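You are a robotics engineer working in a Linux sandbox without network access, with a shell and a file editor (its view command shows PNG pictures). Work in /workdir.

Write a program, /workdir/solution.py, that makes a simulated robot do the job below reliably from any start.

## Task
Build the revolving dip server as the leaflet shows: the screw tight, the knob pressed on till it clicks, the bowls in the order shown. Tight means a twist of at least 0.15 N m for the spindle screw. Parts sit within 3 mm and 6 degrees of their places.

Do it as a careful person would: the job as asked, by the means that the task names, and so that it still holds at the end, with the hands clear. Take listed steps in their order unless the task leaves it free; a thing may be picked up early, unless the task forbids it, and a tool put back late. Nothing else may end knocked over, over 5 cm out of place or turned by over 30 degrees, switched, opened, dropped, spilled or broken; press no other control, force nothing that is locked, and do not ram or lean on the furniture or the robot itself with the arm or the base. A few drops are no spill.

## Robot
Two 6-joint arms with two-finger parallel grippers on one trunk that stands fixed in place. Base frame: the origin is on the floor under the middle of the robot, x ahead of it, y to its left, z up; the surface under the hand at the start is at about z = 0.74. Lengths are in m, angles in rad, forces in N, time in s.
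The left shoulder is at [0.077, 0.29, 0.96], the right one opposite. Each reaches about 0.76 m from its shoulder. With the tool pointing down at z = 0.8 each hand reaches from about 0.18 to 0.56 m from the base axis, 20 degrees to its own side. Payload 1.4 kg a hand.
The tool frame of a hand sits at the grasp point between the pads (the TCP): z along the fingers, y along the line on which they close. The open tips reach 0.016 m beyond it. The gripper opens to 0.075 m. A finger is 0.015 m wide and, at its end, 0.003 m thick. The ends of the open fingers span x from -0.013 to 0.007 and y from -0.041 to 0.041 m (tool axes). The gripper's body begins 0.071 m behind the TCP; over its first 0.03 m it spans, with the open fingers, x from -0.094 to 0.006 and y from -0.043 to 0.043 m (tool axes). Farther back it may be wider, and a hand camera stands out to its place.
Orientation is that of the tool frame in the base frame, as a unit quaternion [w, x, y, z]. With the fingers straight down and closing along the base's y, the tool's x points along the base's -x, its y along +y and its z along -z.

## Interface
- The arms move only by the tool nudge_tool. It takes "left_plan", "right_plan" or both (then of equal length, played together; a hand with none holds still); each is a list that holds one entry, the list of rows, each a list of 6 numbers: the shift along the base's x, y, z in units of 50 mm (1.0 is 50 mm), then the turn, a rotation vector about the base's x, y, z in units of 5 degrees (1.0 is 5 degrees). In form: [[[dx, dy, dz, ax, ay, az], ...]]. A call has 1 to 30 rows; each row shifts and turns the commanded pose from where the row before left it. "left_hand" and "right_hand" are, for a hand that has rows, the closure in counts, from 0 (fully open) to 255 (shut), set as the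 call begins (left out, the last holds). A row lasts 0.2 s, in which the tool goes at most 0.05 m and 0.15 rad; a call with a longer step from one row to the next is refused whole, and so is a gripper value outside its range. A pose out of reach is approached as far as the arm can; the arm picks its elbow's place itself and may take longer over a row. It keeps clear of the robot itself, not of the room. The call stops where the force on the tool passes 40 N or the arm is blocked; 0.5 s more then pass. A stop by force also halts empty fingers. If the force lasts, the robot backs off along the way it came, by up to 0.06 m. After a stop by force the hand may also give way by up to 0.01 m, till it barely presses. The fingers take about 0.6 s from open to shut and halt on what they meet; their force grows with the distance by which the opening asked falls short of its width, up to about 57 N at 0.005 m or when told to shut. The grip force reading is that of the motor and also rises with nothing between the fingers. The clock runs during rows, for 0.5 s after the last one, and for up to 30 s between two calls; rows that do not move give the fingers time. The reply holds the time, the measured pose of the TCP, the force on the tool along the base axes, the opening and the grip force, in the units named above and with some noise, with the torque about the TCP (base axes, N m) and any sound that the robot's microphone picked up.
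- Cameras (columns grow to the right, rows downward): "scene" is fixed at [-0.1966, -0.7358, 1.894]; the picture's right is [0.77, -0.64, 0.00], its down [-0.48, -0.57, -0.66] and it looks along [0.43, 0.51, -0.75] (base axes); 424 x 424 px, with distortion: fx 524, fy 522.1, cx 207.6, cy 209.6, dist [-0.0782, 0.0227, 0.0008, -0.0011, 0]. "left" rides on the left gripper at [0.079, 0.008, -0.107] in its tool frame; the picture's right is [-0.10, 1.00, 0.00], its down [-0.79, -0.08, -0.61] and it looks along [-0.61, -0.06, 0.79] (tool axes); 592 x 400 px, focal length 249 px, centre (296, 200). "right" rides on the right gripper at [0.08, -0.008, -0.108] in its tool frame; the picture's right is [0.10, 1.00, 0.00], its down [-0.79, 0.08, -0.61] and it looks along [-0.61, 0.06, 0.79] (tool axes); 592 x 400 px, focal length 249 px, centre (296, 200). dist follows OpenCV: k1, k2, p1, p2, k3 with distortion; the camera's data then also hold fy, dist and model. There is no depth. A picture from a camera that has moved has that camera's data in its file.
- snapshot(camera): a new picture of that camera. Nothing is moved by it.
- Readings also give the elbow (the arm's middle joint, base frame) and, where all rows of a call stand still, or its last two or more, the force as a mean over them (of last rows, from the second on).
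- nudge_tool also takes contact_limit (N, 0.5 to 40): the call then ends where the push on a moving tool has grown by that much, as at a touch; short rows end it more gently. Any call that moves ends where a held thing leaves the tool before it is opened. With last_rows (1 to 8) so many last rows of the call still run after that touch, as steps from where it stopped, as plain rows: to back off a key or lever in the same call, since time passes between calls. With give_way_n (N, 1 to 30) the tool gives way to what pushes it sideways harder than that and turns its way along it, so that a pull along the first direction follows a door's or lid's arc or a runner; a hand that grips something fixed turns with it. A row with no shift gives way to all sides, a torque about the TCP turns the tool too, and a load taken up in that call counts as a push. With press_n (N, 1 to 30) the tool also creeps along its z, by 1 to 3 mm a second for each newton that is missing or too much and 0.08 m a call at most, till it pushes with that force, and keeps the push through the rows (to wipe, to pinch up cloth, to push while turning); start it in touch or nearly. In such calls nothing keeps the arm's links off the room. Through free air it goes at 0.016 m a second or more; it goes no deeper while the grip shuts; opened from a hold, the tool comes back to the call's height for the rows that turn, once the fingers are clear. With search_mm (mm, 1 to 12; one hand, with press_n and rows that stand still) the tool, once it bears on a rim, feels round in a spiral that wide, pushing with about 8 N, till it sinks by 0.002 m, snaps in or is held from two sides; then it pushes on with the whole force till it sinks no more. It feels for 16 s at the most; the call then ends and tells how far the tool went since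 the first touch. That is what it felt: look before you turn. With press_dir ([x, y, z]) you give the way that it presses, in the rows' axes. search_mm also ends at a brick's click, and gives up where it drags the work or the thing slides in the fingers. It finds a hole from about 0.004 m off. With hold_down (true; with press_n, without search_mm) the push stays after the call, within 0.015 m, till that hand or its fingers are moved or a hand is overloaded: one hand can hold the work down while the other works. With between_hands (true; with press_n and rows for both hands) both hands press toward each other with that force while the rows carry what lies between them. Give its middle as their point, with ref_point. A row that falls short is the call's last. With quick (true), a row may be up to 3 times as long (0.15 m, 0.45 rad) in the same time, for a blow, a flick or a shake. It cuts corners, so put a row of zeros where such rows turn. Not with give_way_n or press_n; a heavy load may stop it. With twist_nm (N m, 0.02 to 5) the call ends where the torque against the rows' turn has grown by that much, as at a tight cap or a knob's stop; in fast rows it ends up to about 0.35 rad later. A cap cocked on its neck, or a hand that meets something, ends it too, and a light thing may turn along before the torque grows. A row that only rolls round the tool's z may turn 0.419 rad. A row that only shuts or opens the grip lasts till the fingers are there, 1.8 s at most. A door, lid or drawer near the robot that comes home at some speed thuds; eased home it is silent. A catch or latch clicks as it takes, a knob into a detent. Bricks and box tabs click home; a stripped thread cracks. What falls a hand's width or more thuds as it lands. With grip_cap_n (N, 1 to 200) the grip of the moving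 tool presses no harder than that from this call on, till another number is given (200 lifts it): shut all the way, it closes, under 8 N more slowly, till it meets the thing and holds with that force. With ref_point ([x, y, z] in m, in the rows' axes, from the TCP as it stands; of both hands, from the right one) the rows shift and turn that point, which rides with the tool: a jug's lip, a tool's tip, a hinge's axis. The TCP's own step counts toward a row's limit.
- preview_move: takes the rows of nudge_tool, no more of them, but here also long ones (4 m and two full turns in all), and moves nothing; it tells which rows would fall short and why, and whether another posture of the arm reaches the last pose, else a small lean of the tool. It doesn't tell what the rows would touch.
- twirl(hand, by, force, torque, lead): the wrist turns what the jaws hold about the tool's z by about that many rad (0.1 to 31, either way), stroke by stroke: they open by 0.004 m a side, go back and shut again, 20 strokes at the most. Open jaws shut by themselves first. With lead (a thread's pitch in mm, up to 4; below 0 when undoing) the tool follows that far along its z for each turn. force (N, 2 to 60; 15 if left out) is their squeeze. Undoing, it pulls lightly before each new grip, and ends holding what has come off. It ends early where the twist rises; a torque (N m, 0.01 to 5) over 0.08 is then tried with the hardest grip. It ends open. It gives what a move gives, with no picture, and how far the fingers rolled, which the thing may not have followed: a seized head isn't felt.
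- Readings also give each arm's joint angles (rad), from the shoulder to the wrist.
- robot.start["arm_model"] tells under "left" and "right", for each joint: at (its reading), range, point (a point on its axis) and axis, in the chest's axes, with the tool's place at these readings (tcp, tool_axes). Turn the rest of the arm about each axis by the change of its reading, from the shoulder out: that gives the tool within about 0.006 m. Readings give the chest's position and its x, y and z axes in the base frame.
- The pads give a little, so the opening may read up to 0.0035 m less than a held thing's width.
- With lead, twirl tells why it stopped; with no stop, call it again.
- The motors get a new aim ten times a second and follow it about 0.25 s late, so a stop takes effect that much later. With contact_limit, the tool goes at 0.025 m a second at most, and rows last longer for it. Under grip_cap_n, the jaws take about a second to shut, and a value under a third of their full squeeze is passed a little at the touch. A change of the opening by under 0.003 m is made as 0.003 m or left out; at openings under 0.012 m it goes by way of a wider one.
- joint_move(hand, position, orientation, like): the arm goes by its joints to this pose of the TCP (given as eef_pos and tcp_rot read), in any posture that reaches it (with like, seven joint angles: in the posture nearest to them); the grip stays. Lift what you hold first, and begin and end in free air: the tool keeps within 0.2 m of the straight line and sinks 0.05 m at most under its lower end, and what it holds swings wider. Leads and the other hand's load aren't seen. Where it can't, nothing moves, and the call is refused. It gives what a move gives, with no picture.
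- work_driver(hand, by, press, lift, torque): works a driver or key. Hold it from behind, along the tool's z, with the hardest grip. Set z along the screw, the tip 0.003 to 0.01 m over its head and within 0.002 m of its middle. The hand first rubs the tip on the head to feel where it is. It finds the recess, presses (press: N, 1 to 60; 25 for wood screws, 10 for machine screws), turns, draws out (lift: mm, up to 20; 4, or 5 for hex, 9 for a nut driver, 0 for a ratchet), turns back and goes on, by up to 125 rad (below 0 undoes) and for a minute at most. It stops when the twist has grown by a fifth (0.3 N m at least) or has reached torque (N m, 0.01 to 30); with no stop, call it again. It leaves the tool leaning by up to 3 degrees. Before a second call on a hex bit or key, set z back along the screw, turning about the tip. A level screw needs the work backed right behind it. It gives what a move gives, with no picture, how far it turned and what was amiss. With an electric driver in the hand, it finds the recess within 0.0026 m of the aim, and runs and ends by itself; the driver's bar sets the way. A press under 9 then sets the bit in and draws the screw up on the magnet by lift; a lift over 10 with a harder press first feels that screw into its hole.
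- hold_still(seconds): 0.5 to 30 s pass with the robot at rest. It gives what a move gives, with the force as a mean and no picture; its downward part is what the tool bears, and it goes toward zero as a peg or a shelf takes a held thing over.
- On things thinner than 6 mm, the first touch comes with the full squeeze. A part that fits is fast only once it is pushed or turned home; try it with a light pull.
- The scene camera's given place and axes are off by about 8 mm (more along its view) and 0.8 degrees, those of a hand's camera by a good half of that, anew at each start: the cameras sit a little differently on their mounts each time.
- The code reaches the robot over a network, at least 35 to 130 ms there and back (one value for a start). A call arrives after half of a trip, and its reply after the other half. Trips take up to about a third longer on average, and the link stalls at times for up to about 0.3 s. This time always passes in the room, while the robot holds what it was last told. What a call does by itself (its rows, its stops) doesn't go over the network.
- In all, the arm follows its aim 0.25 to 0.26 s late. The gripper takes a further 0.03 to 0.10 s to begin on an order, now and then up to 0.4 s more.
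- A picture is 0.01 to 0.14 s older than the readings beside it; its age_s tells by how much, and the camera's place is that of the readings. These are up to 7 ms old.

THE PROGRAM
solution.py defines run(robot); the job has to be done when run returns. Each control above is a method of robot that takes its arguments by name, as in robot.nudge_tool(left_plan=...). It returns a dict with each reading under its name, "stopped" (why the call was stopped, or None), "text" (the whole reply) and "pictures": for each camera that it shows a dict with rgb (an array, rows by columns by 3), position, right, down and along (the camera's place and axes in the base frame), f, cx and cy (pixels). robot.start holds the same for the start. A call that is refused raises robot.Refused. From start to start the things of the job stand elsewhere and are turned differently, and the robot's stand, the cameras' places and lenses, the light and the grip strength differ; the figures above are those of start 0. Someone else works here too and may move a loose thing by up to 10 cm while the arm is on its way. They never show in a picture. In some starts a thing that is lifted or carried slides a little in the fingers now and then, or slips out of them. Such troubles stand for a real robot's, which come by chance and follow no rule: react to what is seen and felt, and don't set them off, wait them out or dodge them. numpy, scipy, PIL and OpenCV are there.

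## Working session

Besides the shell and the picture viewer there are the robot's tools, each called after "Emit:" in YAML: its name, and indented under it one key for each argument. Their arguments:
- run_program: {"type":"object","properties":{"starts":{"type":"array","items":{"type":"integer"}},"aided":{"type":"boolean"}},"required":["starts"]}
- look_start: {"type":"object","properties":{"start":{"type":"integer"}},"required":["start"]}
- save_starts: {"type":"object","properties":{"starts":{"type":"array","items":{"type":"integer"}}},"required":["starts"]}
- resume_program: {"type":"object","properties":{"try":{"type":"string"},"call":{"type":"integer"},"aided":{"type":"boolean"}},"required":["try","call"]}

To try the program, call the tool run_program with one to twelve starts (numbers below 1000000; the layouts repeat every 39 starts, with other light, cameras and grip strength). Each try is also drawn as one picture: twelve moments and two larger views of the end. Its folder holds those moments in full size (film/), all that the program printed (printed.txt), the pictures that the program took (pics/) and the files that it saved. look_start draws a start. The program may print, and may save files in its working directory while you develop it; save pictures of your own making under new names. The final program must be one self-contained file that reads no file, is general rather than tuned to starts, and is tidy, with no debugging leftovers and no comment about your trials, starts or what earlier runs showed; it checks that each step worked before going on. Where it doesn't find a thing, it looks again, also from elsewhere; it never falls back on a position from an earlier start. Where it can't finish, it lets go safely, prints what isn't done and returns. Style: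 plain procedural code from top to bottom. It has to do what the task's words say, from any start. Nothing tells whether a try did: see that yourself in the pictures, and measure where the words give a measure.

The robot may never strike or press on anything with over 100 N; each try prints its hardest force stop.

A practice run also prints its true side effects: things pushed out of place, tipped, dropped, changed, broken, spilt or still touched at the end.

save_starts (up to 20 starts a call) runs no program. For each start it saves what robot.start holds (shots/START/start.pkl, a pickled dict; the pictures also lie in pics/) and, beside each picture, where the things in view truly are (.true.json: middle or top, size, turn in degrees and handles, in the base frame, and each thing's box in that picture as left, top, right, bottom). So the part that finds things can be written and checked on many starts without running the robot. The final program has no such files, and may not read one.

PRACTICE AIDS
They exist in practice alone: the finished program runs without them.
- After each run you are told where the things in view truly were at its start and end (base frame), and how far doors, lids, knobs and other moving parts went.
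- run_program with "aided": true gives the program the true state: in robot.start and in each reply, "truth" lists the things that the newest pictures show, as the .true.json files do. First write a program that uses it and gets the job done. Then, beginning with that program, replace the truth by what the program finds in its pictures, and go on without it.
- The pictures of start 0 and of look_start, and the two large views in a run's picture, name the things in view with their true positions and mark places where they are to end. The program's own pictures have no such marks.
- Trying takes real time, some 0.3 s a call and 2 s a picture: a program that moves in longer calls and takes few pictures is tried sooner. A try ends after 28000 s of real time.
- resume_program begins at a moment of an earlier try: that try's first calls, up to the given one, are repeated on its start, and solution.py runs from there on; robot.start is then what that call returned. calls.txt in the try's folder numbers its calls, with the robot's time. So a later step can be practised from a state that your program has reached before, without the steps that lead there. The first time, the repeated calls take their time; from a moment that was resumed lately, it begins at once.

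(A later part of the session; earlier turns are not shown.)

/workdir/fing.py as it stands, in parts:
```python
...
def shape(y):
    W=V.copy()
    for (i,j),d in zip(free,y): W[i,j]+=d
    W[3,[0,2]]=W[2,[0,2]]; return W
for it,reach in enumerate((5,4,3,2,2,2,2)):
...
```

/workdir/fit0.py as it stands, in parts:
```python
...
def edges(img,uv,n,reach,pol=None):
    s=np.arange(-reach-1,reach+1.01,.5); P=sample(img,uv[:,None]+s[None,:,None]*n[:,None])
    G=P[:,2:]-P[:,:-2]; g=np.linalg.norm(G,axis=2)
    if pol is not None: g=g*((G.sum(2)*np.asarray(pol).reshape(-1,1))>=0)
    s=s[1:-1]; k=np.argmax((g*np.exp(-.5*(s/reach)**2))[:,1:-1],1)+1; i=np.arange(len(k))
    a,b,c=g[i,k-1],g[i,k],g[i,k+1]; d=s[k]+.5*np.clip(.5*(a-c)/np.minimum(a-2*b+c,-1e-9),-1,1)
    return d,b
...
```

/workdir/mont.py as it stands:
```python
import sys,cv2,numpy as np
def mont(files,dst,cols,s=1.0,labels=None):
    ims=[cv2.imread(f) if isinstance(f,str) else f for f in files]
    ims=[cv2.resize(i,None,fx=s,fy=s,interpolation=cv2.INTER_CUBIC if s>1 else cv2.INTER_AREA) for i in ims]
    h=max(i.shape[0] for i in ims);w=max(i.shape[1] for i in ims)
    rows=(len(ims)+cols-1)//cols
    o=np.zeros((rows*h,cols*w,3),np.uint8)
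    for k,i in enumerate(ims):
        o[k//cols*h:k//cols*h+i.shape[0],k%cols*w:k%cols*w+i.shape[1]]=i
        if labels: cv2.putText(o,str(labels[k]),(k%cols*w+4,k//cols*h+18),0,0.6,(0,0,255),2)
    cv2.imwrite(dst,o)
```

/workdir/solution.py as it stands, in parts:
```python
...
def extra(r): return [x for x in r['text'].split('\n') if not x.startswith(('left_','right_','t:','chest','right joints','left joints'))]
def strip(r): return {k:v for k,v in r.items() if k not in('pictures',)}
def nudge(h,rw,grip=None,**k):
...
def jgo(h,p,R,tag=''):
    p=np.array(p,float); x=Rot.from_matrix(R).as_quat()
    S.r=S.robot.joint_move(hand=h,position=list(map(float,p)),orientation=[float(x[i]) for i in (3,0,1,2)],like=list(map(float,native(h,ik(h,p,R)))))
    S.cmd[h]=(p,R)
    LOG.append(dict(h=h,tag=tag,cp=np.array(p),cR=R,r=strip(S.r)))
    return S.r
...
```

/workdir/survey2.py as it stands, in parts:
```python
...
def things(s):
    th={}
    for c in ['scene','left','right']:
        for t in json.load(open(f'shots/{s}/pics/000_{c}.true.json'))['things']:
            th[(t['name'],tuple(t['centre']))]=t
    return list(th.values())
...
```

```bash
cd /workdir; sed -i 's/^V=np.array.*/V=np.array([[-44,0,-40],[-17,0,2.5],[-7.5,0,15],[5.8,0,15],[5.8,2.5,15],[8.3,5.9,-15],[9.7,16.4,-44.]])/; s/^N=.*/N=[16,6,5,2,14,14]/; s/^free=.*/free=[(0,0),(0,1),(1,0),(1,1),(2,0),(2,2),(3,0),(3,2),(4,1),(5,1),(5,2),(6,1),(6,0),(5,0)]/; s/W\[3,\[0,2\]\]=W\[2,\[0,2\]\]/W[4,[0,2]]=W[3,[0,2]]/' fing.py; sed -i 's/; print(np.median(\[v\[.r.\].*$//' fing.py; python3 fing.py | tail -3
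```

```text
6 0.0903950838135674 0.18489433604947217 [-55.1    2.61 -40.   -17.09   0.1    2.5   -4.77   0.    15.4    5.83   0.    15.15   5.83   2.56  15.15   5.63   7.51 -11.21   5.49  21.46 -44.  ]
left [ 0.   -0.24  0.84 -1.02  0.24 -0.38] [3.62 2.84 4.56 3.74 4.3  2.36] [ 8.2  -0.61 -6.11  0.9   3.46 -0.43] [ 0.47 -0.92  7.76 -6.29  2.36  3.  ]
right [ 0.02 -0.68 -0.23 -0.39  0.01  0.79] [4.17 2.68 4.39 4.58 4.82 3.62] [-1.5  -3.35  3.18 -2.85  2.67  5.38] [ 3.98  2.8  -2.59 -7.   -0.72  1.22]
```

```bash
cd /workdir; cat > src/a_arm.py <<'E'
"""Builds the revolving dip server: glides, bush, top, washer, screw, knob, bowls."""
from types import SimpleNamespace as Bag

import cv2
import numpy as np
from scipy.optimize import least_squares
from scipy.spatial.transform import Rotation

W = Bag()  # what the program knows about the robot and the table


class Unfinished(Exception):
    """A step could not be done."""


# ---------------------------------------------------------------- geometry

UP = np.array([0.0, 0.0, 1.0])
DOWN = np.diag([-1.0, 1.0, -1.0])
DEG = np.pi / 180
TABLE, MAT = 0.740, 0.749


def turn(vector):
    return cv2.Rodrigues(np.asarray(vector, float))[0]


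def turn_vector(R):
    return Rotation.from_matrix(R).as_rotvec()


def rx(a):
    c, s = np.cos(a), np.sin(a)
    return np.array([[1, 0, 0], [0, c, -s], [0, s, c]])


def ry(a):
    c, s = np.cos(a), np.sin(a)
    return np.array([[c, 0, s], [0, 1, 0], [-s, 0, c]])


def rz(a):
    c, s = np.cos(a), np.sin(a)
    return np.array([[c, -s, 0], [s, c, 0], [0, 0, 1]])


def norm(v):
    return float(np.linalg.norm(v))


def unit(v):
    return np.asarray(v, float) / max(norm(v), 1e-12)


def wrap(a, period=2 * np.pi):
    return (a + period / 2) % period - period / 2


def heading(a):
    return np.array([np.cos(a), np.sin(a), 0.0])


def at_height(p, z):
    return np.array([p[0], p[1], z])


def apart(p, q):
    return float(np.hypot(p[0] - q[0], p[1] - q[1]))


def attitude(yaw, tilt):
    """Tool axes with level jaws: the camera trails along yaw, the fingers lean forward by tilt."""
    return rz(yaw) @ ry(-tilt) @ DOWN


# ---------------------------------------------------------------- arm model

SIDE = {"left": 1, "right": -1}
UPPER, FORE, BEND, WRIST, HAND, ASIDE = 0.264, 0.2522, 0.2402, 0.074, 0.166, 0.0444
JOINT_LOW = np.array([-2.0, -1.3, 0.55, -1.38, -1.35, -1.88])
JOINT_HIGH = np.array([2.0, 1.9, 2.85, 1.39, 1.35, 1.88])


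def shoulder(hand):
    return np.array([0.06, 0.3 * SIDE[hand], 0.96])


def bearing(hand, p):
    d = p - shoulder(hand)
    return np.arctan2(d[1], d[0])


def forward(hand, q):
    """Tool pose at joint angles (yaw, shoulder, elbow, pitch, swing, roll)."""
    plane, fore = rz(q[0]), q[1] + q[2] - BEND
    pitch = plane @ ry(q[1] + q[2] + q[3] - np.pi)
    R = pitch @ rx(q[4]) @ rz(q[5]) @ DOWN
    wrist = [0.02 + UPPER * np.sin(q[1]) + FORE * np.sin(fore), 0, UPPER * np.cos(q[1]) + FORE * np.cos(fore)]
    return shoulder(hand) + plane @ wrist - WRIST * pitch[:, 2] + R @ [ASIDE, 0, HAND], R


def inverse(hand, p, R):
    """Joint angles for a tool pose; a stretched arm where the pose is too far."""
    w = p - R @ [ASIDE, 0, HAND] - shoulder(hand)
    yaw = np.arctan2(w[1], w[0])
    M = rz(-yaw) @ R @ DOWN
    pitch = np.arctan2(M[0, 2], M[2, 2])
    r, z = np.hypot(w[0], w[1]) - 0.02 + WRIST * np.sin(pitch), w[2] + WRIST * np.cos(pitch)
    elbow = np.arccos(np.clip((r * r + z * z - UPPER ** 2 - FORE ** 2) / (2 * UPPER * FORE), -1, 1))
    lift = np.arctan2(r, z) - np.arctan2(FORE * np.sin(elbow), UPPER + FORE * np.cos(elbow))
    return np.array([yaw, lift, elbow + BEND, pitch + np.pi - lift - elbow - BEND,
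                     -np.arcsin(np.clip(M[1, 2], -1, 1)), np.arctan2(M[1, 0], M[1, 1])])


def joint_error(q, model):
    """True less read joint angles: six offsets, and sag under the arm's weight."""
    pitch = np.sin(q[1] + q[2] + q[3] - np.pi)
    upper, fore = np.sin(q[1]) - 0.6, np.sin(q[1] + q[2] - BEND) - 0.9
    sag = model[6:10] * [upper + 0.5 * fore - 0.15 * pitch, fore - 0.3 * pitch, -pitch, -np.sin(q[4])]
    return model[:6] + np.r_[0, sag, 0]


def motor_angles(hand, p, R):
    """What the motors must read for the tool to be truly at this pose."""
    q = inverse(hand, p, R)
    return q - joint_error(q, W.arm[hand].model)


def slack(hand, p, R):
    """How far the nearest joint is from its limit at this pose; below zero it is out of reach."""
    q = inverse(hand, p, R)
    motors = q - joint_error(q, W.arm[hand].model)
    return min((motors - JOINT_LOW).min(), (JOINT_HIGH - motors).min(), q[2] - JOINT_LOW[2])


def read_angles(hand):
    a, s = W.reply[hand + "_joint angles"], SIDE[hand]
    return np.array([-s * a[0], a[1], a[3], a[4], s * (a[5] - np.pi / 2), s * a[6]])


def read_pose(hand):
    w, x, y, z = W.reply[hand + "_tcp_rot"]
    return np.array(W.reply[hand + "_eef_pos"]), Rotation.from_quat([x, y, z, w]).as_matrix()


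def corrected(hand, q, p, R, model):
    """Carries a pose that was read at joint angles q over to where it truly is."""
    p0, R0 = forward(hand, q)
    p1, R1 = forward(hand, q + joint_error(q, model))
    return p1 + R1 @ R0.T @ (p - p0), R1 @ R0.T @ R


def tool_pose(hand):
    return corrected(hand, read_angles(hand), *read_pose(hand), W.arm[hand].model)


def opening(hand):
    return W.reply[hand + "_grip_width"]


E
cat > src/b_move.py <<'E'
# ---------------------------------------------------------------- motion

def send(hand, rows, width=None, **options):
    """One nudge_tool call; rows are shifts in m and turns in rad."""
    options[hand + "_plan"] = [[[float(v) for v in np.r_[r[:3] / 0.05, r[3:] / (5 * DEG)]] for r in rows]]
    if width is not None:
        options[hand + "_hand"] = int(round(255 * (1 - np.clip(width / 0.075, 0, 1))))
    W.reply = W.robot.nudge_tool(**options)
    arm = W.arm[hand]
    if W.reply["stopped"] or "out of reach" in W.reply["text"] or "press_n" in options:
        arm.command = read_pose(hand)
    else:
        for r in rows:
            arm.command = arm.command[0] + r[:3], turn(r[3:]) @ arm.command[1]
    return W.reply


def still(count):
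    return [np.zeros(6)] * count


def rows_to(start, goal, pace):
    shift, spin = goal[0] - start[0], turn_vector(goal[1] @ start[1].T)
    count = int(max(1, np.ceil(norm(shift) / pace), np.ceil(norm(spin) / min(0.12, 4 * pace))))
    return [np.r_[shift, spin] / count] * count


def slide(hand, p, R, pace=0.02, **options):
    """Moves the tool along a straight line to a true pose."""
    rows = rows_to(W.arm[hand].command, forward(hand, motor_angles(hand, p, R)), pace)
    for i in range(0, len(rows), 30):
        if send(hand, rows[i:i + 30], **options)["stopped"]:
            break
    return W.reply


def swing(hand, p, R):
    """Moves the tool by the arm's joints to a true pose, through free air."""
    q, s = motor_angles(hand, p, R), SIDE[hand]
    goal = forward(hand, q)
    W.reply = W.robot.joint_move(
        hand=hand, position=goal[0].tolist(), orientation=np.roll(Rotation.from_matrix(goal[1]).as_quat(), 1).tolist(),
        like=[float(v) for v in (-s * q[0], q[1], 0, q[2], q[3], s * q[4] + np.pi / 2, s * q[5])])
    W.arm[hand].command = read_pose(hand) if W.reply["stopped"] else goal
    return W.reply


def park(hand):
    swing(hand, np.array([0.27, 0.37 * SIDE[hand], 0.96]), attitude(0, 5 * DEG))


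E
cat > src/c_see.py <<'E'
# ---------------------------------------------------------------- pictures and outlines

FINGER = np.array([[-55.1, 2.6, -39.5], [-17.1, 0.1, 3.0], [-4.8, 0, 15.9], [5.8, 0, 15.7], [5.8, 2.6, 15.7],
                   [5.6, 7.5, -10.7], [5.5, 21.5, -43.5]]) / 1000
FINGER_ROOT = np.array([[6, 30, -62], [6, 0, -66], [-75, 0, -66]]) / 1000


def place_camera(view, model):
    """True pose of the camera in a view; the model's last six numbers are its mount's error."""
    p, R = corrected(view.hand, view.q, *view.tool, model)
    return p + R @ (view.mount[0] + model[10:13]), R @ turn(model[13:16]) @ view.mount[1]


def look(hand):
    """Takes a picture with a hand's camera."""
    send(hand, still(1))
    picture = W.robot.snapshot(camera=hand)["pictures"][hand]
    p, R = read_pose(hand)
    axes = np.array([picture["right"], picture["down"], picture["along"]]).T
    view = Bag(hand=hand, q=read_angles(hand), tool=(p, R), width=opening(hand), rgb=picture["rgb"], f=picture["f"],
               mount=(R.T @ (picture["position"] - p), R.T @ axes),
               centre=np.array([picture["cx"] - 0.5, picture["cy"] - 0.5]))
    develop(view)
    return view


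def develop(view):
    """Adds to a view its true camera pose, a smoothed picture and the mask of the hand's own parts."""
    model = W.arm[view.hand].model
    view.eye = place_camera(view, model)
    view.grip = corrected(view.hand, view.q, *view.tool, model)
    view.image = cv2.GaussianBlur(np.sqrt(view.rgb.astype(np.float32) / 255), (0, 0), 0.6)
    view.hidden = np.zeros(view.rgb.shape[:2], np.uint8)
    view.hidden[275:] = 1
    for side in (-1, 1):
        points = (np.vstack([FINGER, FINGER_ROOT]) + [0, view.width / 2, 0]) * [1, side, 1]
        uv = project(view, view.grip[0] + points @ view.grip[1].T)
        for part in (uv[[0, 1, 2, 3, 4, 5, 8, 9]], uv[[0, 5, 6, 7, 8, 9]]):
            cv2.fillConvexPoly(view.hidden, cv2.convexHull(np.round(part).astype(np.int32)), 1)
    view.hidden = cv2.dilate(view.hidden, np.ones((7, 7), np.uint8))


def project(view, points, eye=None):
    p, R = view.eye if eye is None else eye
    d = (points - p) @ R
    return view.centre + view.f * d[..., :2] / np.maximum(d[..., 2:], 1e-3)


def on_plane(view, uv, z):
    """Where the rays of pixels meet a level plane."""
    xy = (np.asarray(uv, float) - view.centre) / view.f
    ray = np.concatenate([xy, np.ones_like(xy[..., :1])], -1) @ view.eye[1].T
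    return view.eye[0] + ray * (z - view.eye[0][2]) / np.minimum(ray[..., 2:], -1e-3)


def sample(image, uv, method=cv2.INTER_LINEAR):
    grid = np.clip(uv, -9, 999).astype(np.float32).reshape(-1, uv.shape[-2], 2)
    out = cv2.remap(image, grid, None, method, borderMode=cv2.BORDER_REPLICATE)
    return out.reshape(uv.shape[:-1] + image.shape[2:])


def visible(view, uv):
    height, width = view.hidden.shape
    inside = (uv[..., 0] > 2) & (uv[..., 0] < width - 3) & (uv[..., 1] > 2) & (uv[..., 1] < height - 3)
    return inside & (sample(view.hidden, uv, cv2.INTER_NEAREST) == 0)


def find_edges(image, uv, normal, polarity, reach):
    """Offset along each normal, in pixels, of the best edge nearby, and its strength."""
    s = np.arange(-reach - 1, reach + 1.01, 0.5)
    line = sample(image, uv[:, None] + s[:, None] * normal[:, None], cv2.INTER_CUBIC)
    step = line[:, 2:] - line[:, :-2]
    strength = np.linalg.norm(step, axis=2) * (step.sum(2) * polarity[:, None] >= 0)
    s, row = s[1:-1], np.arange(len(uv))
    k = np.argmax((strength * np.exp(-0.5 * (s / reach) ** 2))[:, 1:-1], 1) + 1
    a, b, c = strength[row, k - 1], strength[row, k], strength[row, k + 1]
    return s[k] + 0.5 * np.clip(0.5 * (a - c) / np.minimum(a - 2 * b + c, -1e-9), -1, 1), b


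def circle(radius, z, count=36, x=0.0, y=0.0):
    a = (np.arange(count) + 0.5) * 2 * np.pi / count
    return np.c_[x + radius * np.cos(a), y + radius * np.sin(a), np.full(count, z)]


def silhouette(view, profile, pose):
    """Corners of the outline of a convex turned body, given as (radius, height) pairs."""
    points = pose[0] + np.vstack([circle(r, z, 48) for r, z in profile]) @ pose[1].T
    return points[cv2.convexHull(project(view, points).astype(np.float32), returnPoints=False)[:, 0]]


def covered(uv, corners):
    """Which pixels lie inside a convex outline, or within a pixel of it."""
    along = np.roll(corners, -1, 0) - corners
    normal = np.c_[along[:, 1], -along[:, 0]] / np.maximum(np.linalg.norm(along, axis=1), 1e-9)[:, None]
    return (np.einsum("ijk,jk->ij", uv[:, None] - corners, normal) < 1).all(1)


def outline(view, shape, pose):
    """Points on the edges that a part shows at a pose, their normals in the picture, and their polarity.

    A shape has bodies (convex profiles, the foremost first) and rings (x, y, radius, z, polarity, behind):
    circles on faces that look along its axis, which the bodies hide if behind is set.
    """
    corners = [silhouette(view, profile, pose) for profile in shape.bodies]
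    hulls = [project(view, c) for c in corners]
    points, tangents, signs = [np.zeros((0, 3))], [np.zeros((0, 3))], [np.zeros(0)]
    for i, (c, hull) in enumerate(zip(corners, hulls)):
        length = np.r_[0, np.cumsum(np.linalg.norm(np.roll(hull, -1, 0) - hull, axis=1))]
        s = np.linspace(0, length[-1], int(np.clip(length[-1] / 2.5, 16, 130)), endpoint=False)
        k = np.searchsorted(length, s, "right") - 1
        along = (np.roll(c, -1, 0) - c)[k]
        p = c[k] + along * ((s - length[k]) / (length[k + 1] - length[k]))[:, None]
        keep = np.ones(len(p), bool)
        for other in hulls[:i] + hulls[i + 1:]:
            keep &= ~covered(project(view, p), other)
        points.append(p[keep]), tangents.append(along[keep]), signs.append(np.full(keep.sum(), shape.polarity))
    for x, y, radius, z, polarity, behind in shape.rings:
        if (view.eye[0] - pose[0]) @ pose[1][:, 2] < z + 0.01:
            continue
        p = pose[0] + circle(radius, z, int(np.clip(radius * 2400, 14, 120)), x, y) @ pose[1].T
        keep = np.ones(len(p), bool)
        for hull in hulls if behind else []:
            keep &= ~covered(project(view, p), hull)
        along = np.roll(p, 1, 0) - np.roll(p, -1, 0)
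        points.append(p[keep]), tangents.append(along[keep]), signs.append(np.full(keep.sum(), polarity))
    points, tangents = np.vstack(points), np.vstack(tangents)
    uv = project(view, points)
    t = project(view, points + 0.01 * tangents) - uv
    normal = np.c_[t[:, 1], -t[:, 0]] / np.maximum(np.linalg.norm(t, axis=1), 1e-9)[:, None]
    keep = visible(view, uv) if len(uv) else np.zeros(0, bool)
    return points[keep], normal[keep], np.concatenate(signs)[keep]


def edge_jacobian(view, points, normal, pivot):
    """Pixels along the normals for each m of shift and each rad of turn about the pivot."""
    d = (points - view.eye[0]) @ view.eye[1]
    pull = np.c_[normal, -(normal * d[:, :2]).sum(1) / d[:, 2]] * view.f / d[:, 2:] @ view.eye[1].T
    return np.c_[pull, np.cross(points - pivot, pull)]


def fit(view, shape, pose, doubt, reaches=(4, 3, 2, 2, 1.5)):
    """Moves a part's outline onto the picture's edges. Doubt: how far the given pose may be off, by axis."""
    p, R = pose
    prior = 1 / np.asarray(doubt, float) ** 2
    for reach in reaches:
        points, normal, polarity = outline(view, shape, (p, R))
        if len(points) < 10:
            return Bag(p=pose[0], R=pose[1], score=0.0, count=0, spread=np.asarray(doubt, float))
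        offset, strength = find_edges(view.image, project(view, points), normal, polarity, reach)
        J = edge_jacobian(view, points, normal, p)
        moved, step = np.r_[p - pose[0], turn_vector(R @ pose[1].T)], np.zeros(6)
        for scale in (reach, reach / 2, reach / 4, reach / 5):
            weight = np.clip(strength / 0.04, 0, 1) / (1 + ((offset - J @ step) / scale) ** 2) / (0.4 * reach) ** 2
            H = (J.T * weight) @ J + np.diag(prior)
            step = np.linalg.solve(H, (J.T * weight) @ offset - prior * moved)
        p, R = p + step[:3], turn(step[3:]) @ R
    agree = (abs(offset - J @ step) < 0.7) & (strength > 0.015)
    return Bag(p=p, R=R, score=float(agree.mean()), count=int(agree.sum()), spread=np.sqrt(np.diag(np.linalg.inv(H))))


def edge_match(view, shape, pose, shifts):
    """For each shift of a part, how well its outline lies on edges of the picture."""
    points, normal, polarity = outline(view, shape, pose)
    if len(points) < 10:
        return np.zeros(len(shifts))
    image = cv2.GaussianBlur(view.image, (0, 0), 1.0)
    uv = project(view, points + shifts[:, None])
    step = sample(image, uv + normal) - sample(image, uv - normal)
    strength = np.linalg.norm(step, axis=2) * (step.sum(2) * polarity >= 0)
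    return (np.sqrt(np.minimum(strength, 0.15)) * visible(view, uv)).mean(1)


def lattice(span, pitch, heights=(0.0,)):
    s = np.arange(-span, span + pitch / 2, pitch)
    return np.stack(np.meshgrid(s, s, heights), -1).reshape(-1, 3)


def plan_view(view, xs, ys, z):
    """The picture laid out on a level grid, and where on it the camera sees."""
    grid = np.stack(np.broadcast_arrays(xs[:, None], ys[None, :], z), -1)
    uv = project(view, grid)
    steep = np.linalg.norm(grid - view.eye[0], axis=2) < 2.3 * (view.eye[0][2] - z)
    return sample(view.rgb, uv).astype(np.float32) + 4, visible(view, uv) & steep


def disc(radius, inner=-1.0):
    s = np.arange(-int(radius), int(radius) + 1)
    r = np.hypot(s[:, None], s)
    mask = ((r <= radius) & (r > inner)).astype(np.float32)
    return mask / mask.sum()


def average(values, kernel):
    return cv2.filter2D(values.astype(np.float32), -1, kernel, borderType=cv2.BORDER_CONSTANT)


E
cat > src/d_cal.py <<'E'
# ---------------------------------------------------------------- calibration on the server base

BASE_FACE, SPINDLE_TOP = 0.021, 0.064
POCKETS = [0.070 * heading(k * np.pi / 3) for k in range(6)]
BASE_RIM = Bag(bodies=[[(0.1, 0.0), (0.1, BASE_FACE)]], rings=[], polarity=1)
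BASE_POCKETS = Bag(bodies=[], rings=[(p[0], p[1], 0.0112, BASE_FACE, 1, False) for p in POCKETS], polarity=1)
BASE = Bag(bodies=BASE_RIM.bodies, rings=BASE_POCKETS.rings + [(0, 0, 0.0068, SPINDLE_TOP, -1, False)], polarity=1)
MODEL_MEAN = np.zeros(16)
MODEL_DOUBT = np.array([15, 40, 50, 60, 25, 35, 15, 15, 12, 8, 4, 3, 4.5, 5, 5, 5]) / 1000


def calibrate_mount(hand, view):
    """Finds how the camera sits on the hand from the outline of the open fingers."""
    points, tangents = [], []
    for side in (-1, 1):
        corners = (FINGER + [0, view.width / 2, 0]) * [1, side, 1]
        for a, b, count in zip(corners, corners[1:], (16, 6, 5, 2, 14, 14)):
            points += [a + (b - a) * (i + 0.5) / count for i in range(count)]
            tangents += [side * 1e-4 * unit(b - a)] * count
    points, tangents = np.array(points), np.array(tangents)

    def seen(x):
        eye = view.mount[0] + x[:3], turn(x[3:]) @ view.mount[1]
        uv = project(view, points, eye)
        t = project(view, points + tangents, eye) - uv
        return uv, np.c_[t[:, 1], -t[:, 0]] / np.linalg.norm(t, axis=1)[:, None]

    shifts = lattice(0.012, 0.001, np.arange(-0.012, 0.0121, 0.002))
    uv, normal = project(view, points - shifts[:, None], view.mount), seen(np.zeros(6))[1]
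    light = cv2.GaussianBlur(np.log(view.image.sum(2) + 0.1), (0, 0), 1.5)
    contrast = np.clip(sample(light, uv + normal) - sample(light, uv - normal), -0.25, 0.25)
    x = np.r_[shifts[contrast.sum(1).argmax()], 0, 0, 0]
    for reach in (4, 3, 2, 2):
        uv, normal = seen(x)
        offset, strength = find_edges(view.image, uv, normal, np.ones(len(uv)), reach)
        goal, weight = uv + offset[:, None] * normal, np.clip(strength / 0.1, 0, 1) / 0.4
        result = least_squares(lambda x: np.r_[((seen(x)[0] - goal) * normal).sum(1) * weight, x / MODEL_DOUBT[10:]],
                               x, loss="soft_l1", x_scale=1e-3)
        x = result.x
    if np.mean((abs(offset) < 0.7) & (strength > 0.04)) < 0.7:
        return False
    arm = W.arm[hand]
    arm.mount, arm.mount_weight = x, np.linalg.cholesky(result.jac.T @ result.jac).T
    arm.model[10:] = x
    develop(view)
    return True


def spot_base(view):
    """Rough place of the dark round base in a picture, or None."""
    xs, ys = np.arange(0.1, 0.85, 0.004), np.arange(-0.4, 0.5, 0.004)
    rgb, seen = plan_view(view, xs, ys, TABLE + BASE_FACE)
    if seen.sum() < 500:
        return None
    light = rgb.sum(2)
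    brown = (light < 0.68 * np.percentile(light[seen], 80)) & (rgb[..., 0] > 1.1 * rgb[..., 1]) & seen
    core, collar = disc(22), disc(33, 28)
    share = average(seen, core)
    match = average(brown, core) / (share + 0.1) - average(brown, collar) / (average(seen, collar) + 0.1)
    i, j = np.unravel_index(np.argmax(match), match.shape)
    return np.array([xs[i], ys[j], TABLE]) if match[i, j] > 0.55 else None


def fit_base(view, p, span=0.03):
    """Full pose of the empty base as this picture has it, or None."""
    shifts = lattice(span, 0.002, span * np.array([-0.7, -0.35, 0, 0.35, 0.7]))
    p = p + shifts[edge_match(view, BASE_RIM, (p, np.eye(3)), shifts).argmax()]
    rim = fit(view, BASE_RIM, (p, np.eye(3)), [0.02] * 3 + [span, span, 1e-3], (8, 6, 4, 3))
    shifts, yaws = lattice(0.006, 0.0015), np.arange(0, 60, 2) * DEG
    match = np.array([edge_match(view, BASE_POCKETS, (rim.p, rim.R @ rz(a)), shifts) for a in yaws])
    i, j = np.unravel_index(match.argmax(), match.shape)
    found = fit(view, BASE, (rim.p + shifts[j] / 2, rim.R @ rz(yaws[i])), [0.02] * 3 + [0.1] * 3, (6, 4, 3, 2, 2, 1.5))
    return found if found.score > 0.6 and found.count > 130 else None


def update_models():
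    """Fits both arms' errors and the base's places to all sightings of the base."""
    def misfit(x):
        models = {"left": x[:16], "right": x[16:32]}
        out = []
        for view, p, R, place in W.sightings:
            eye = place_camera(view, models[view.hand])
            bx, by, yaw = x[32 + 3 * place:35 + 3 * place]
            spin = turn_vector(eye[1] @ R @ rz(-yaw - np.pi / 3 * np.round(
                (np.arctan2(*(eye[1] @ R)[1::-1, 0]) - yaw) / (np.pi / 3))))
            out += [(eye[0] + eye[1] @ p - [bx, by, TABLE]) / 0.001, spin / 0.004]
        for hand, model in models.items():
            arm = W.arm[hand]
            out += [(model - MODEL_MEAN)[:10] / MODEL_DOUBT[:10], arm.mount_weight @ (model[10:] - arm.mount)]
        return np.concatenate(out)

    start = np.r_[W.arm["left"].model, W.arm["right"].model, np.ravel(W.places)]
    x = least_squares(misfit, start, x_scale=0.01, max_nfev=12).x
    W.arm["left"].model, W.arm["right"].model, W.places = x[:16], x[16:32], list(x[32:].reshape(-1, 3))
    W.base, W.base_yaw = at_height(W.places[-1], TABLE), W.places[-1][2]


def add_sighting(view, found):
    p, R = view.eye
    W.sightings.append((view, R.T @ (found.p - p), R.T @ found.R, len(W.places) - 1))
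    update_models()


def viewpoint(target, distance, yaw, tilt):
    """Tool pose that shows a point in the clear part of the picture, above the fingers."""
    R = attitude(yaw, tilt)
    return target - R @ (distance * np.array([-0.35, 0, 0.937]) + [0.079, 0, -0.107]), R


def overlook(hand, target, distance, veer=0.0, least_tilt=0.0):
    """Takes a picture of a point from as steeply above as the arm can, high over all things."""
    for back in (0, 0.03, 0.06, 0.1, 0.15, 0.2):
        aim = target - back * heading(bearing(hand, target))
        for tilt in np.arange(least_tilt, 36 * DEG, 5 * DEG):
            p, R = viewpoint(aim, distance, bearing(hand, target) + veer, tilt)
            p[2] = max(p[2], 0.89)
            if slack(hand, p, R) > 0 and p[0] > 0.17 and p[0] - 0.1 * R[0, 2] + 0.08 * R[0, 0] > 0.12:
                swing(hand, p, R)
                return look(hand)
    return None


def find_base():
    """Looks about with each hand in turn till the base is seen whole."""
    for x, y in ((0.46, 0.05), (0.58, 0.05), (0.36, 0.05), (0.5, 0.2), (0.5, -0.1)):
        for hand in SIDE:
            target = np.array([x, y, TABLE])
            for _ in range(2):
                view = overlook(hand, target, 0.3)
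                target = spot_base(view) if view else None
                found = fit_base(view, target) if target is not None else None
                if found:
                    W.places.append(np.r_[found.p[:2], np.arctan2(found.R[1, 0], found.R[0, 0])])
                    add_sighting(view, found)
                    return hand
                if target is None:
                    break
            park(hand)
    raise Unfinished("the server base was not found")


def calibrate_arm(hand, stations):
    """Looks at the base from several sides to learn where the hand truly is."""
    good = 0
    for distance, veer, tilt in stations:
        view = overlook(hand, W.base + 0.02 * UP, distance, veer * DEG, tilt * DEG)
        if view is None:
            continue
        known = sum(s[0].hand == hand for s in W.sightings) > 1
        guess = W.base if known else spot_base(view)
        found = fit_base(view, guess, 0.016 if known else 0.03) if guess is not None else None
        if found:
            add_sighting(view, found)
            good += 1
    if good < 2:
        raise Unfinished(f"the {hand} arm could not be calibrated on the base")


def begin(robot):
    """Parks both hands and calibrates their cameras."""
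    W.robot, W.reply, W.sightings, W.places = robot, robot.start, [], []
    W.arm = {hand: Bag(command=read_pose(hand), model=MODEL_MEAN.copy(), mount=np.zeros(6),
                       mount_weight=np.diag(1 / MODEL_DOUBT[10:])) for hand in SIDE}
    for hand in SIDE:
        park(hand)
    for hand in SIDE:
        for x in (0.42, 0.5, 0.36):
            view = overlook(hand, np.array([x, 0.3 * SIDE[hand], TABLE]), 0.3)
            if view and calibrate_mount(hand, view):
                break
        else:
            raise Unfinished(f"the {hand} fingers were not made out")
        park(hand)


E
cat > src/dev.py <<'E'
# ---- development logging
import pickle, time, traceback
LOG = []
NOTES = []
def note(*a):
    with np.printoptions(precision=4, suppress=True, linewidth=200):
        NOTES.append('[%d] ' % getattr(W.robot, 'n', 0) + ' '.join(('%.4f' % x) if isinstance(x, float) else str(x) for x in a))
def extra(r): return [x for x in r['text'].split('\n') if not x.startswith(('left_','right_','t:','chest','right joints','left joints'))]
class Spy:
    def __init__(s, robot): s.r = robot; s.start = robot.start; s.Refused = robot.Refused; s.n = 0; s.truth = robot.start.get('truth')
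    def __getattr__(s, name):
        def call(**k):
            r = getattr(s.r, name)(**k); s.n += 1
            if r.get('truth'): s.truth = r['truth']
            LOG.append(dict(n=s.n, call=name, args=k, r={a: b for a, b in r.items() if a not in ('pictures', 'text')}, extra=extra(r)))
            if name != 'snapshot' and (extra(r) or r['stopped']): note(name, r['stopped'], extra(r))
            return r
        return call
VIEWS = []
_look = look
def look(hand):
    v = _look(hand)
    d = {k: getattr(v, k) for k in ('hand', 'q', 'tool', 'width', 'f', 'mount', 'centre')}
    d.update(n=W.robot.n, model=W.arm[hand].model.copy(), truth=W.robot.truth, tag=getattr(W, 'tag', ''), held=getattr(W.arm[hand], 'held', None))
    VIEWS.append(d); v.n = W.robot.n
    return v
def true(name): return [t for t in W.robot.truth if name in t['name']]
def dev_run(robot, job):
    t0 = time.time()
    try:
        job(Spy(robot))
    except Exception:
        note(traceback.format_exc()); print(traceback.format_exc()[-900:])
    finally:
        note('real time', time.time() - t0)
        open('notes.txt', 'w').write('\n'.join(NOTES) + '\n')
        pickle.dump(dict(log=LOG, views=VIEWS, truth0=robot.start.get('truth'), models={h: W.arm[h].model for h in SIDE},
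                         sightings=[(v.n, p, R, k) for v, p, R, k in getattr(W, 'sightings', [])],
                         mounts={h: (W.arm[h].mount, W.arm[h].mount_weight) for h in SIDE}), open('log.pkl', 'wb'))
E
cat > src/x1.py <<'E'
def job(robot):
    W.tag = 'begin'; begin(robot)
    for h in SIDE: note(h, W.arm[h].mount * 1e3)
    W.tag = 'find'; first = find_base(); note(first, W.base, true('base'))
    for h in (first, [k for k in SIDE if k != first][0]):
        W.tag = 'cal'
        calibrate_arm(h, [(.25, 0, 0), (.22, 60, 0), (.22, -60, 0), (.24, 0, 30), (.22, 85, 20), (.22, -85, 20), (.3, 30, 15), (.2, -30, 10)])
        note(h, W.base, W.arm[h].model * 1e3)
        W.tag = 'survey'
        for dx, dy in ((-.09, .25), (.1, .25), (.1, .42), (-.09, .42)):
            overlook(h, W.base + [dx, dy * SIDE[h], 0], .28, -bearing(h, W.base + [dx, dy * SIDE[h], 0]) * .7)
        park(h)
def run(robot): dev_run(robot, job)
E
cat > build.sh <<'E'
#!/bin/bash
# usage: build.sh x1  -> dev build
cat src/[a-h]_*.py src/dev.py src/$1.py > solution.py; python3 -c "import solution"
E
chmod +x build.sh
cat > off.py <<'E'
import glob,pickle,os,sys
for _f in sorted(glob.glob('/workdir/src/[a-h]_*.py')): exec(compile(open(_f).read(),_f,'exec'))
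from mont import mont
np.set_printoptions(precision=4,suppress=True,linewidth=190)
def load(run):
    run=glob.glob(f'/workdir/runs/{run}')[0]
    D=pickle.load(open(run+'/log.pkl','rb')); D['run']=run
    W.arm={h:Bag(model=D['models'][h],mount=D['mounts'][h][0],mount_weight=D['mounts'][h][1],held=None) for h in SIDE}
    return D
def getview(D,d,model=None):
    v=Bag(**d); v.rgb=cv2.imread(f"{D['run']}/pics/{d['n']+D.get('shift',0):03d}_{d['hand']}.png")[...,::-1].copy()
    W.arm[v.hand].model=D['models'][v.hand] if model is None else model
    develop(v); return v
def draw(v,items,s=2,box=None,col=(0,255,0)):
    im=np.ascontiguousarray(v.rgb[...,::-1]); x0=y0=0
    if box is not None:
        x0,y0=max(0,int(box[0])),max(0,int(box[1])); im=im[y0:int(box[3]),x0:int(box[2])]
    im=cv2.resize(im,None,fx=s,fy=s,interpolation=cv2.INTER_CUBIC)
    for shape,pose in items:
        P=outline(v,shape,pose)[0]
        for u in project(v,P): cv2.circle(im,tuple(np.round((u-[x0,y0]+.5)*s-.5).astype(int).tolist()),0 if s<3 else 1,col,-1)
    return im
E
cat > t.py <<'E'
from off import *
import time
W.robot=Bag()
for s in range(0,39,2):
  d=pickle.load(open(f'shots/{s}/start.pkl','rb')); W.reply=d
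  W.arm={h:Bag(command=read_pose(h),model=MODEL_MEAN.copy()) for h in SIDE}
  W.robot.nudge_tool=lambda **k:d; W.robot.snapshot=lambda **k:d
  from survey2 import things
  b=[t for t in things(s) if 'base' in t['name']][0]
  for h in ['left']:
    t=time.time(); v=look(h); ok=calibrate_mount(h,v); p=spot_base(v); f=fit_base(v,p) if p is not None else None
    print(s,h,ok,(W.arm[h].model[10:13]*1e3).round(1),None if p is None else (p-b['centre'])[:2],f and (round(f.score,2),f.count,f.p-b['centre']),round(time.time()-t,1))
E
python3 t.py; ./build.sh x1
```

```text
0 left True [ 8.1 -1.  -6. ] [-0.024  0.02 ] (0.89, 264, array([-0.0037,  0.0154, -0.0385])) 0.3
2 left True [ 7.3  1.7 -5.8] [-0.031  0.036] (0.82, 172, array([ 0.0003,  0.0207, -0.0502])) 0.2
4 left True [ 5.1  4.4 -3.6] [ 0.012 -0.003] (0.89, 192, array([ 0.0116, -0.0194, -0.0242])) 0.2
6 left True [ 2.5  9.  -1.9] [-0.029  0.02 ] (0.85, 234, array([-0.0104,  0.0044, -0.0409])) 0.2
8 left True [-3.5  0.6  4.8] [0.01  0.016] (0.74, 211, array([ 0.0188,  0.0021, -0.0318])) 0.2
10 left True [6.3 2.  0.2] [0.033 0.009] (0.91, 181, array([ 0.0279,  0.0005, -0.0156])) 0.2
12 left True [-0.2  5.2 -3.4] [-0.027  0.008] (0.87, 223, array([-0.0108, -0.0074, -0.0394])) 0.2
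14 left True [-3.7  0.3  3.3] [-0.007  0.016] (0.87, 230, array([-0.0083,  0.0008, -0.0387])) 0.3
16 left True [-2.1  4.2 -0.2] [ 0.006 -0.009] (0.9, 216, array([ 0.0067, -0.0192, -0.0243])) 0.2
18 left True [-3.3  2.3  3.9] [-0.044  0.01 ] (0.84, 176, array([-0.0158, -0.0114, -0.0434])) 0.2
20 left True [ 3.2 -2.3  7.2] [-0.006  0.003] (0.89, 181, array([ 0.0071, -0.0031, -0.0279])) 0.2
22 left True [-1.7 -0.3  5.1] [-0.016  0.002] (0.87, 230, array([-0.0001,  0.0026, -0.0372])) 0.2
24 left True [-2.5  2.5  1.9] [-0.037  0.003] None 0.2
26 left True [-1.7  3.7  4.9] [ 0.003 -0.009] (0.85, 219, array([ 0.0104, -0.012 , -0.0243])) 0.2
28 left True [-4.8 -0.5  8.3] [-0.006  0.004] (0.92, 182, array([ 0.0034, -0.0116, -0.0359])) 0.2
30 left True [ 1.3 -6.2  1. ] [-0.012 -0.02 ] (0.82, 193, array([-0.0008, -0.02  , -0.027 ])) 0.2
32 left True [  4.2   0.6 -10.6] [-0.043  0.063] (0.95, 191, array([-0.0057,  0.0445, -0.0648])) 0.2
34 left True [-9.3  1.1 -0.8] None None 0.1
36 left True [-5.  -1.3  9. ] [-0.01  0.04] None 0.2
38 left True [ 4.9 -3.3 -2.3] [ 0.    -0.015] (0.88, 200, array([ 0.0032, -0.0293, -0.0272])) 0.3
```

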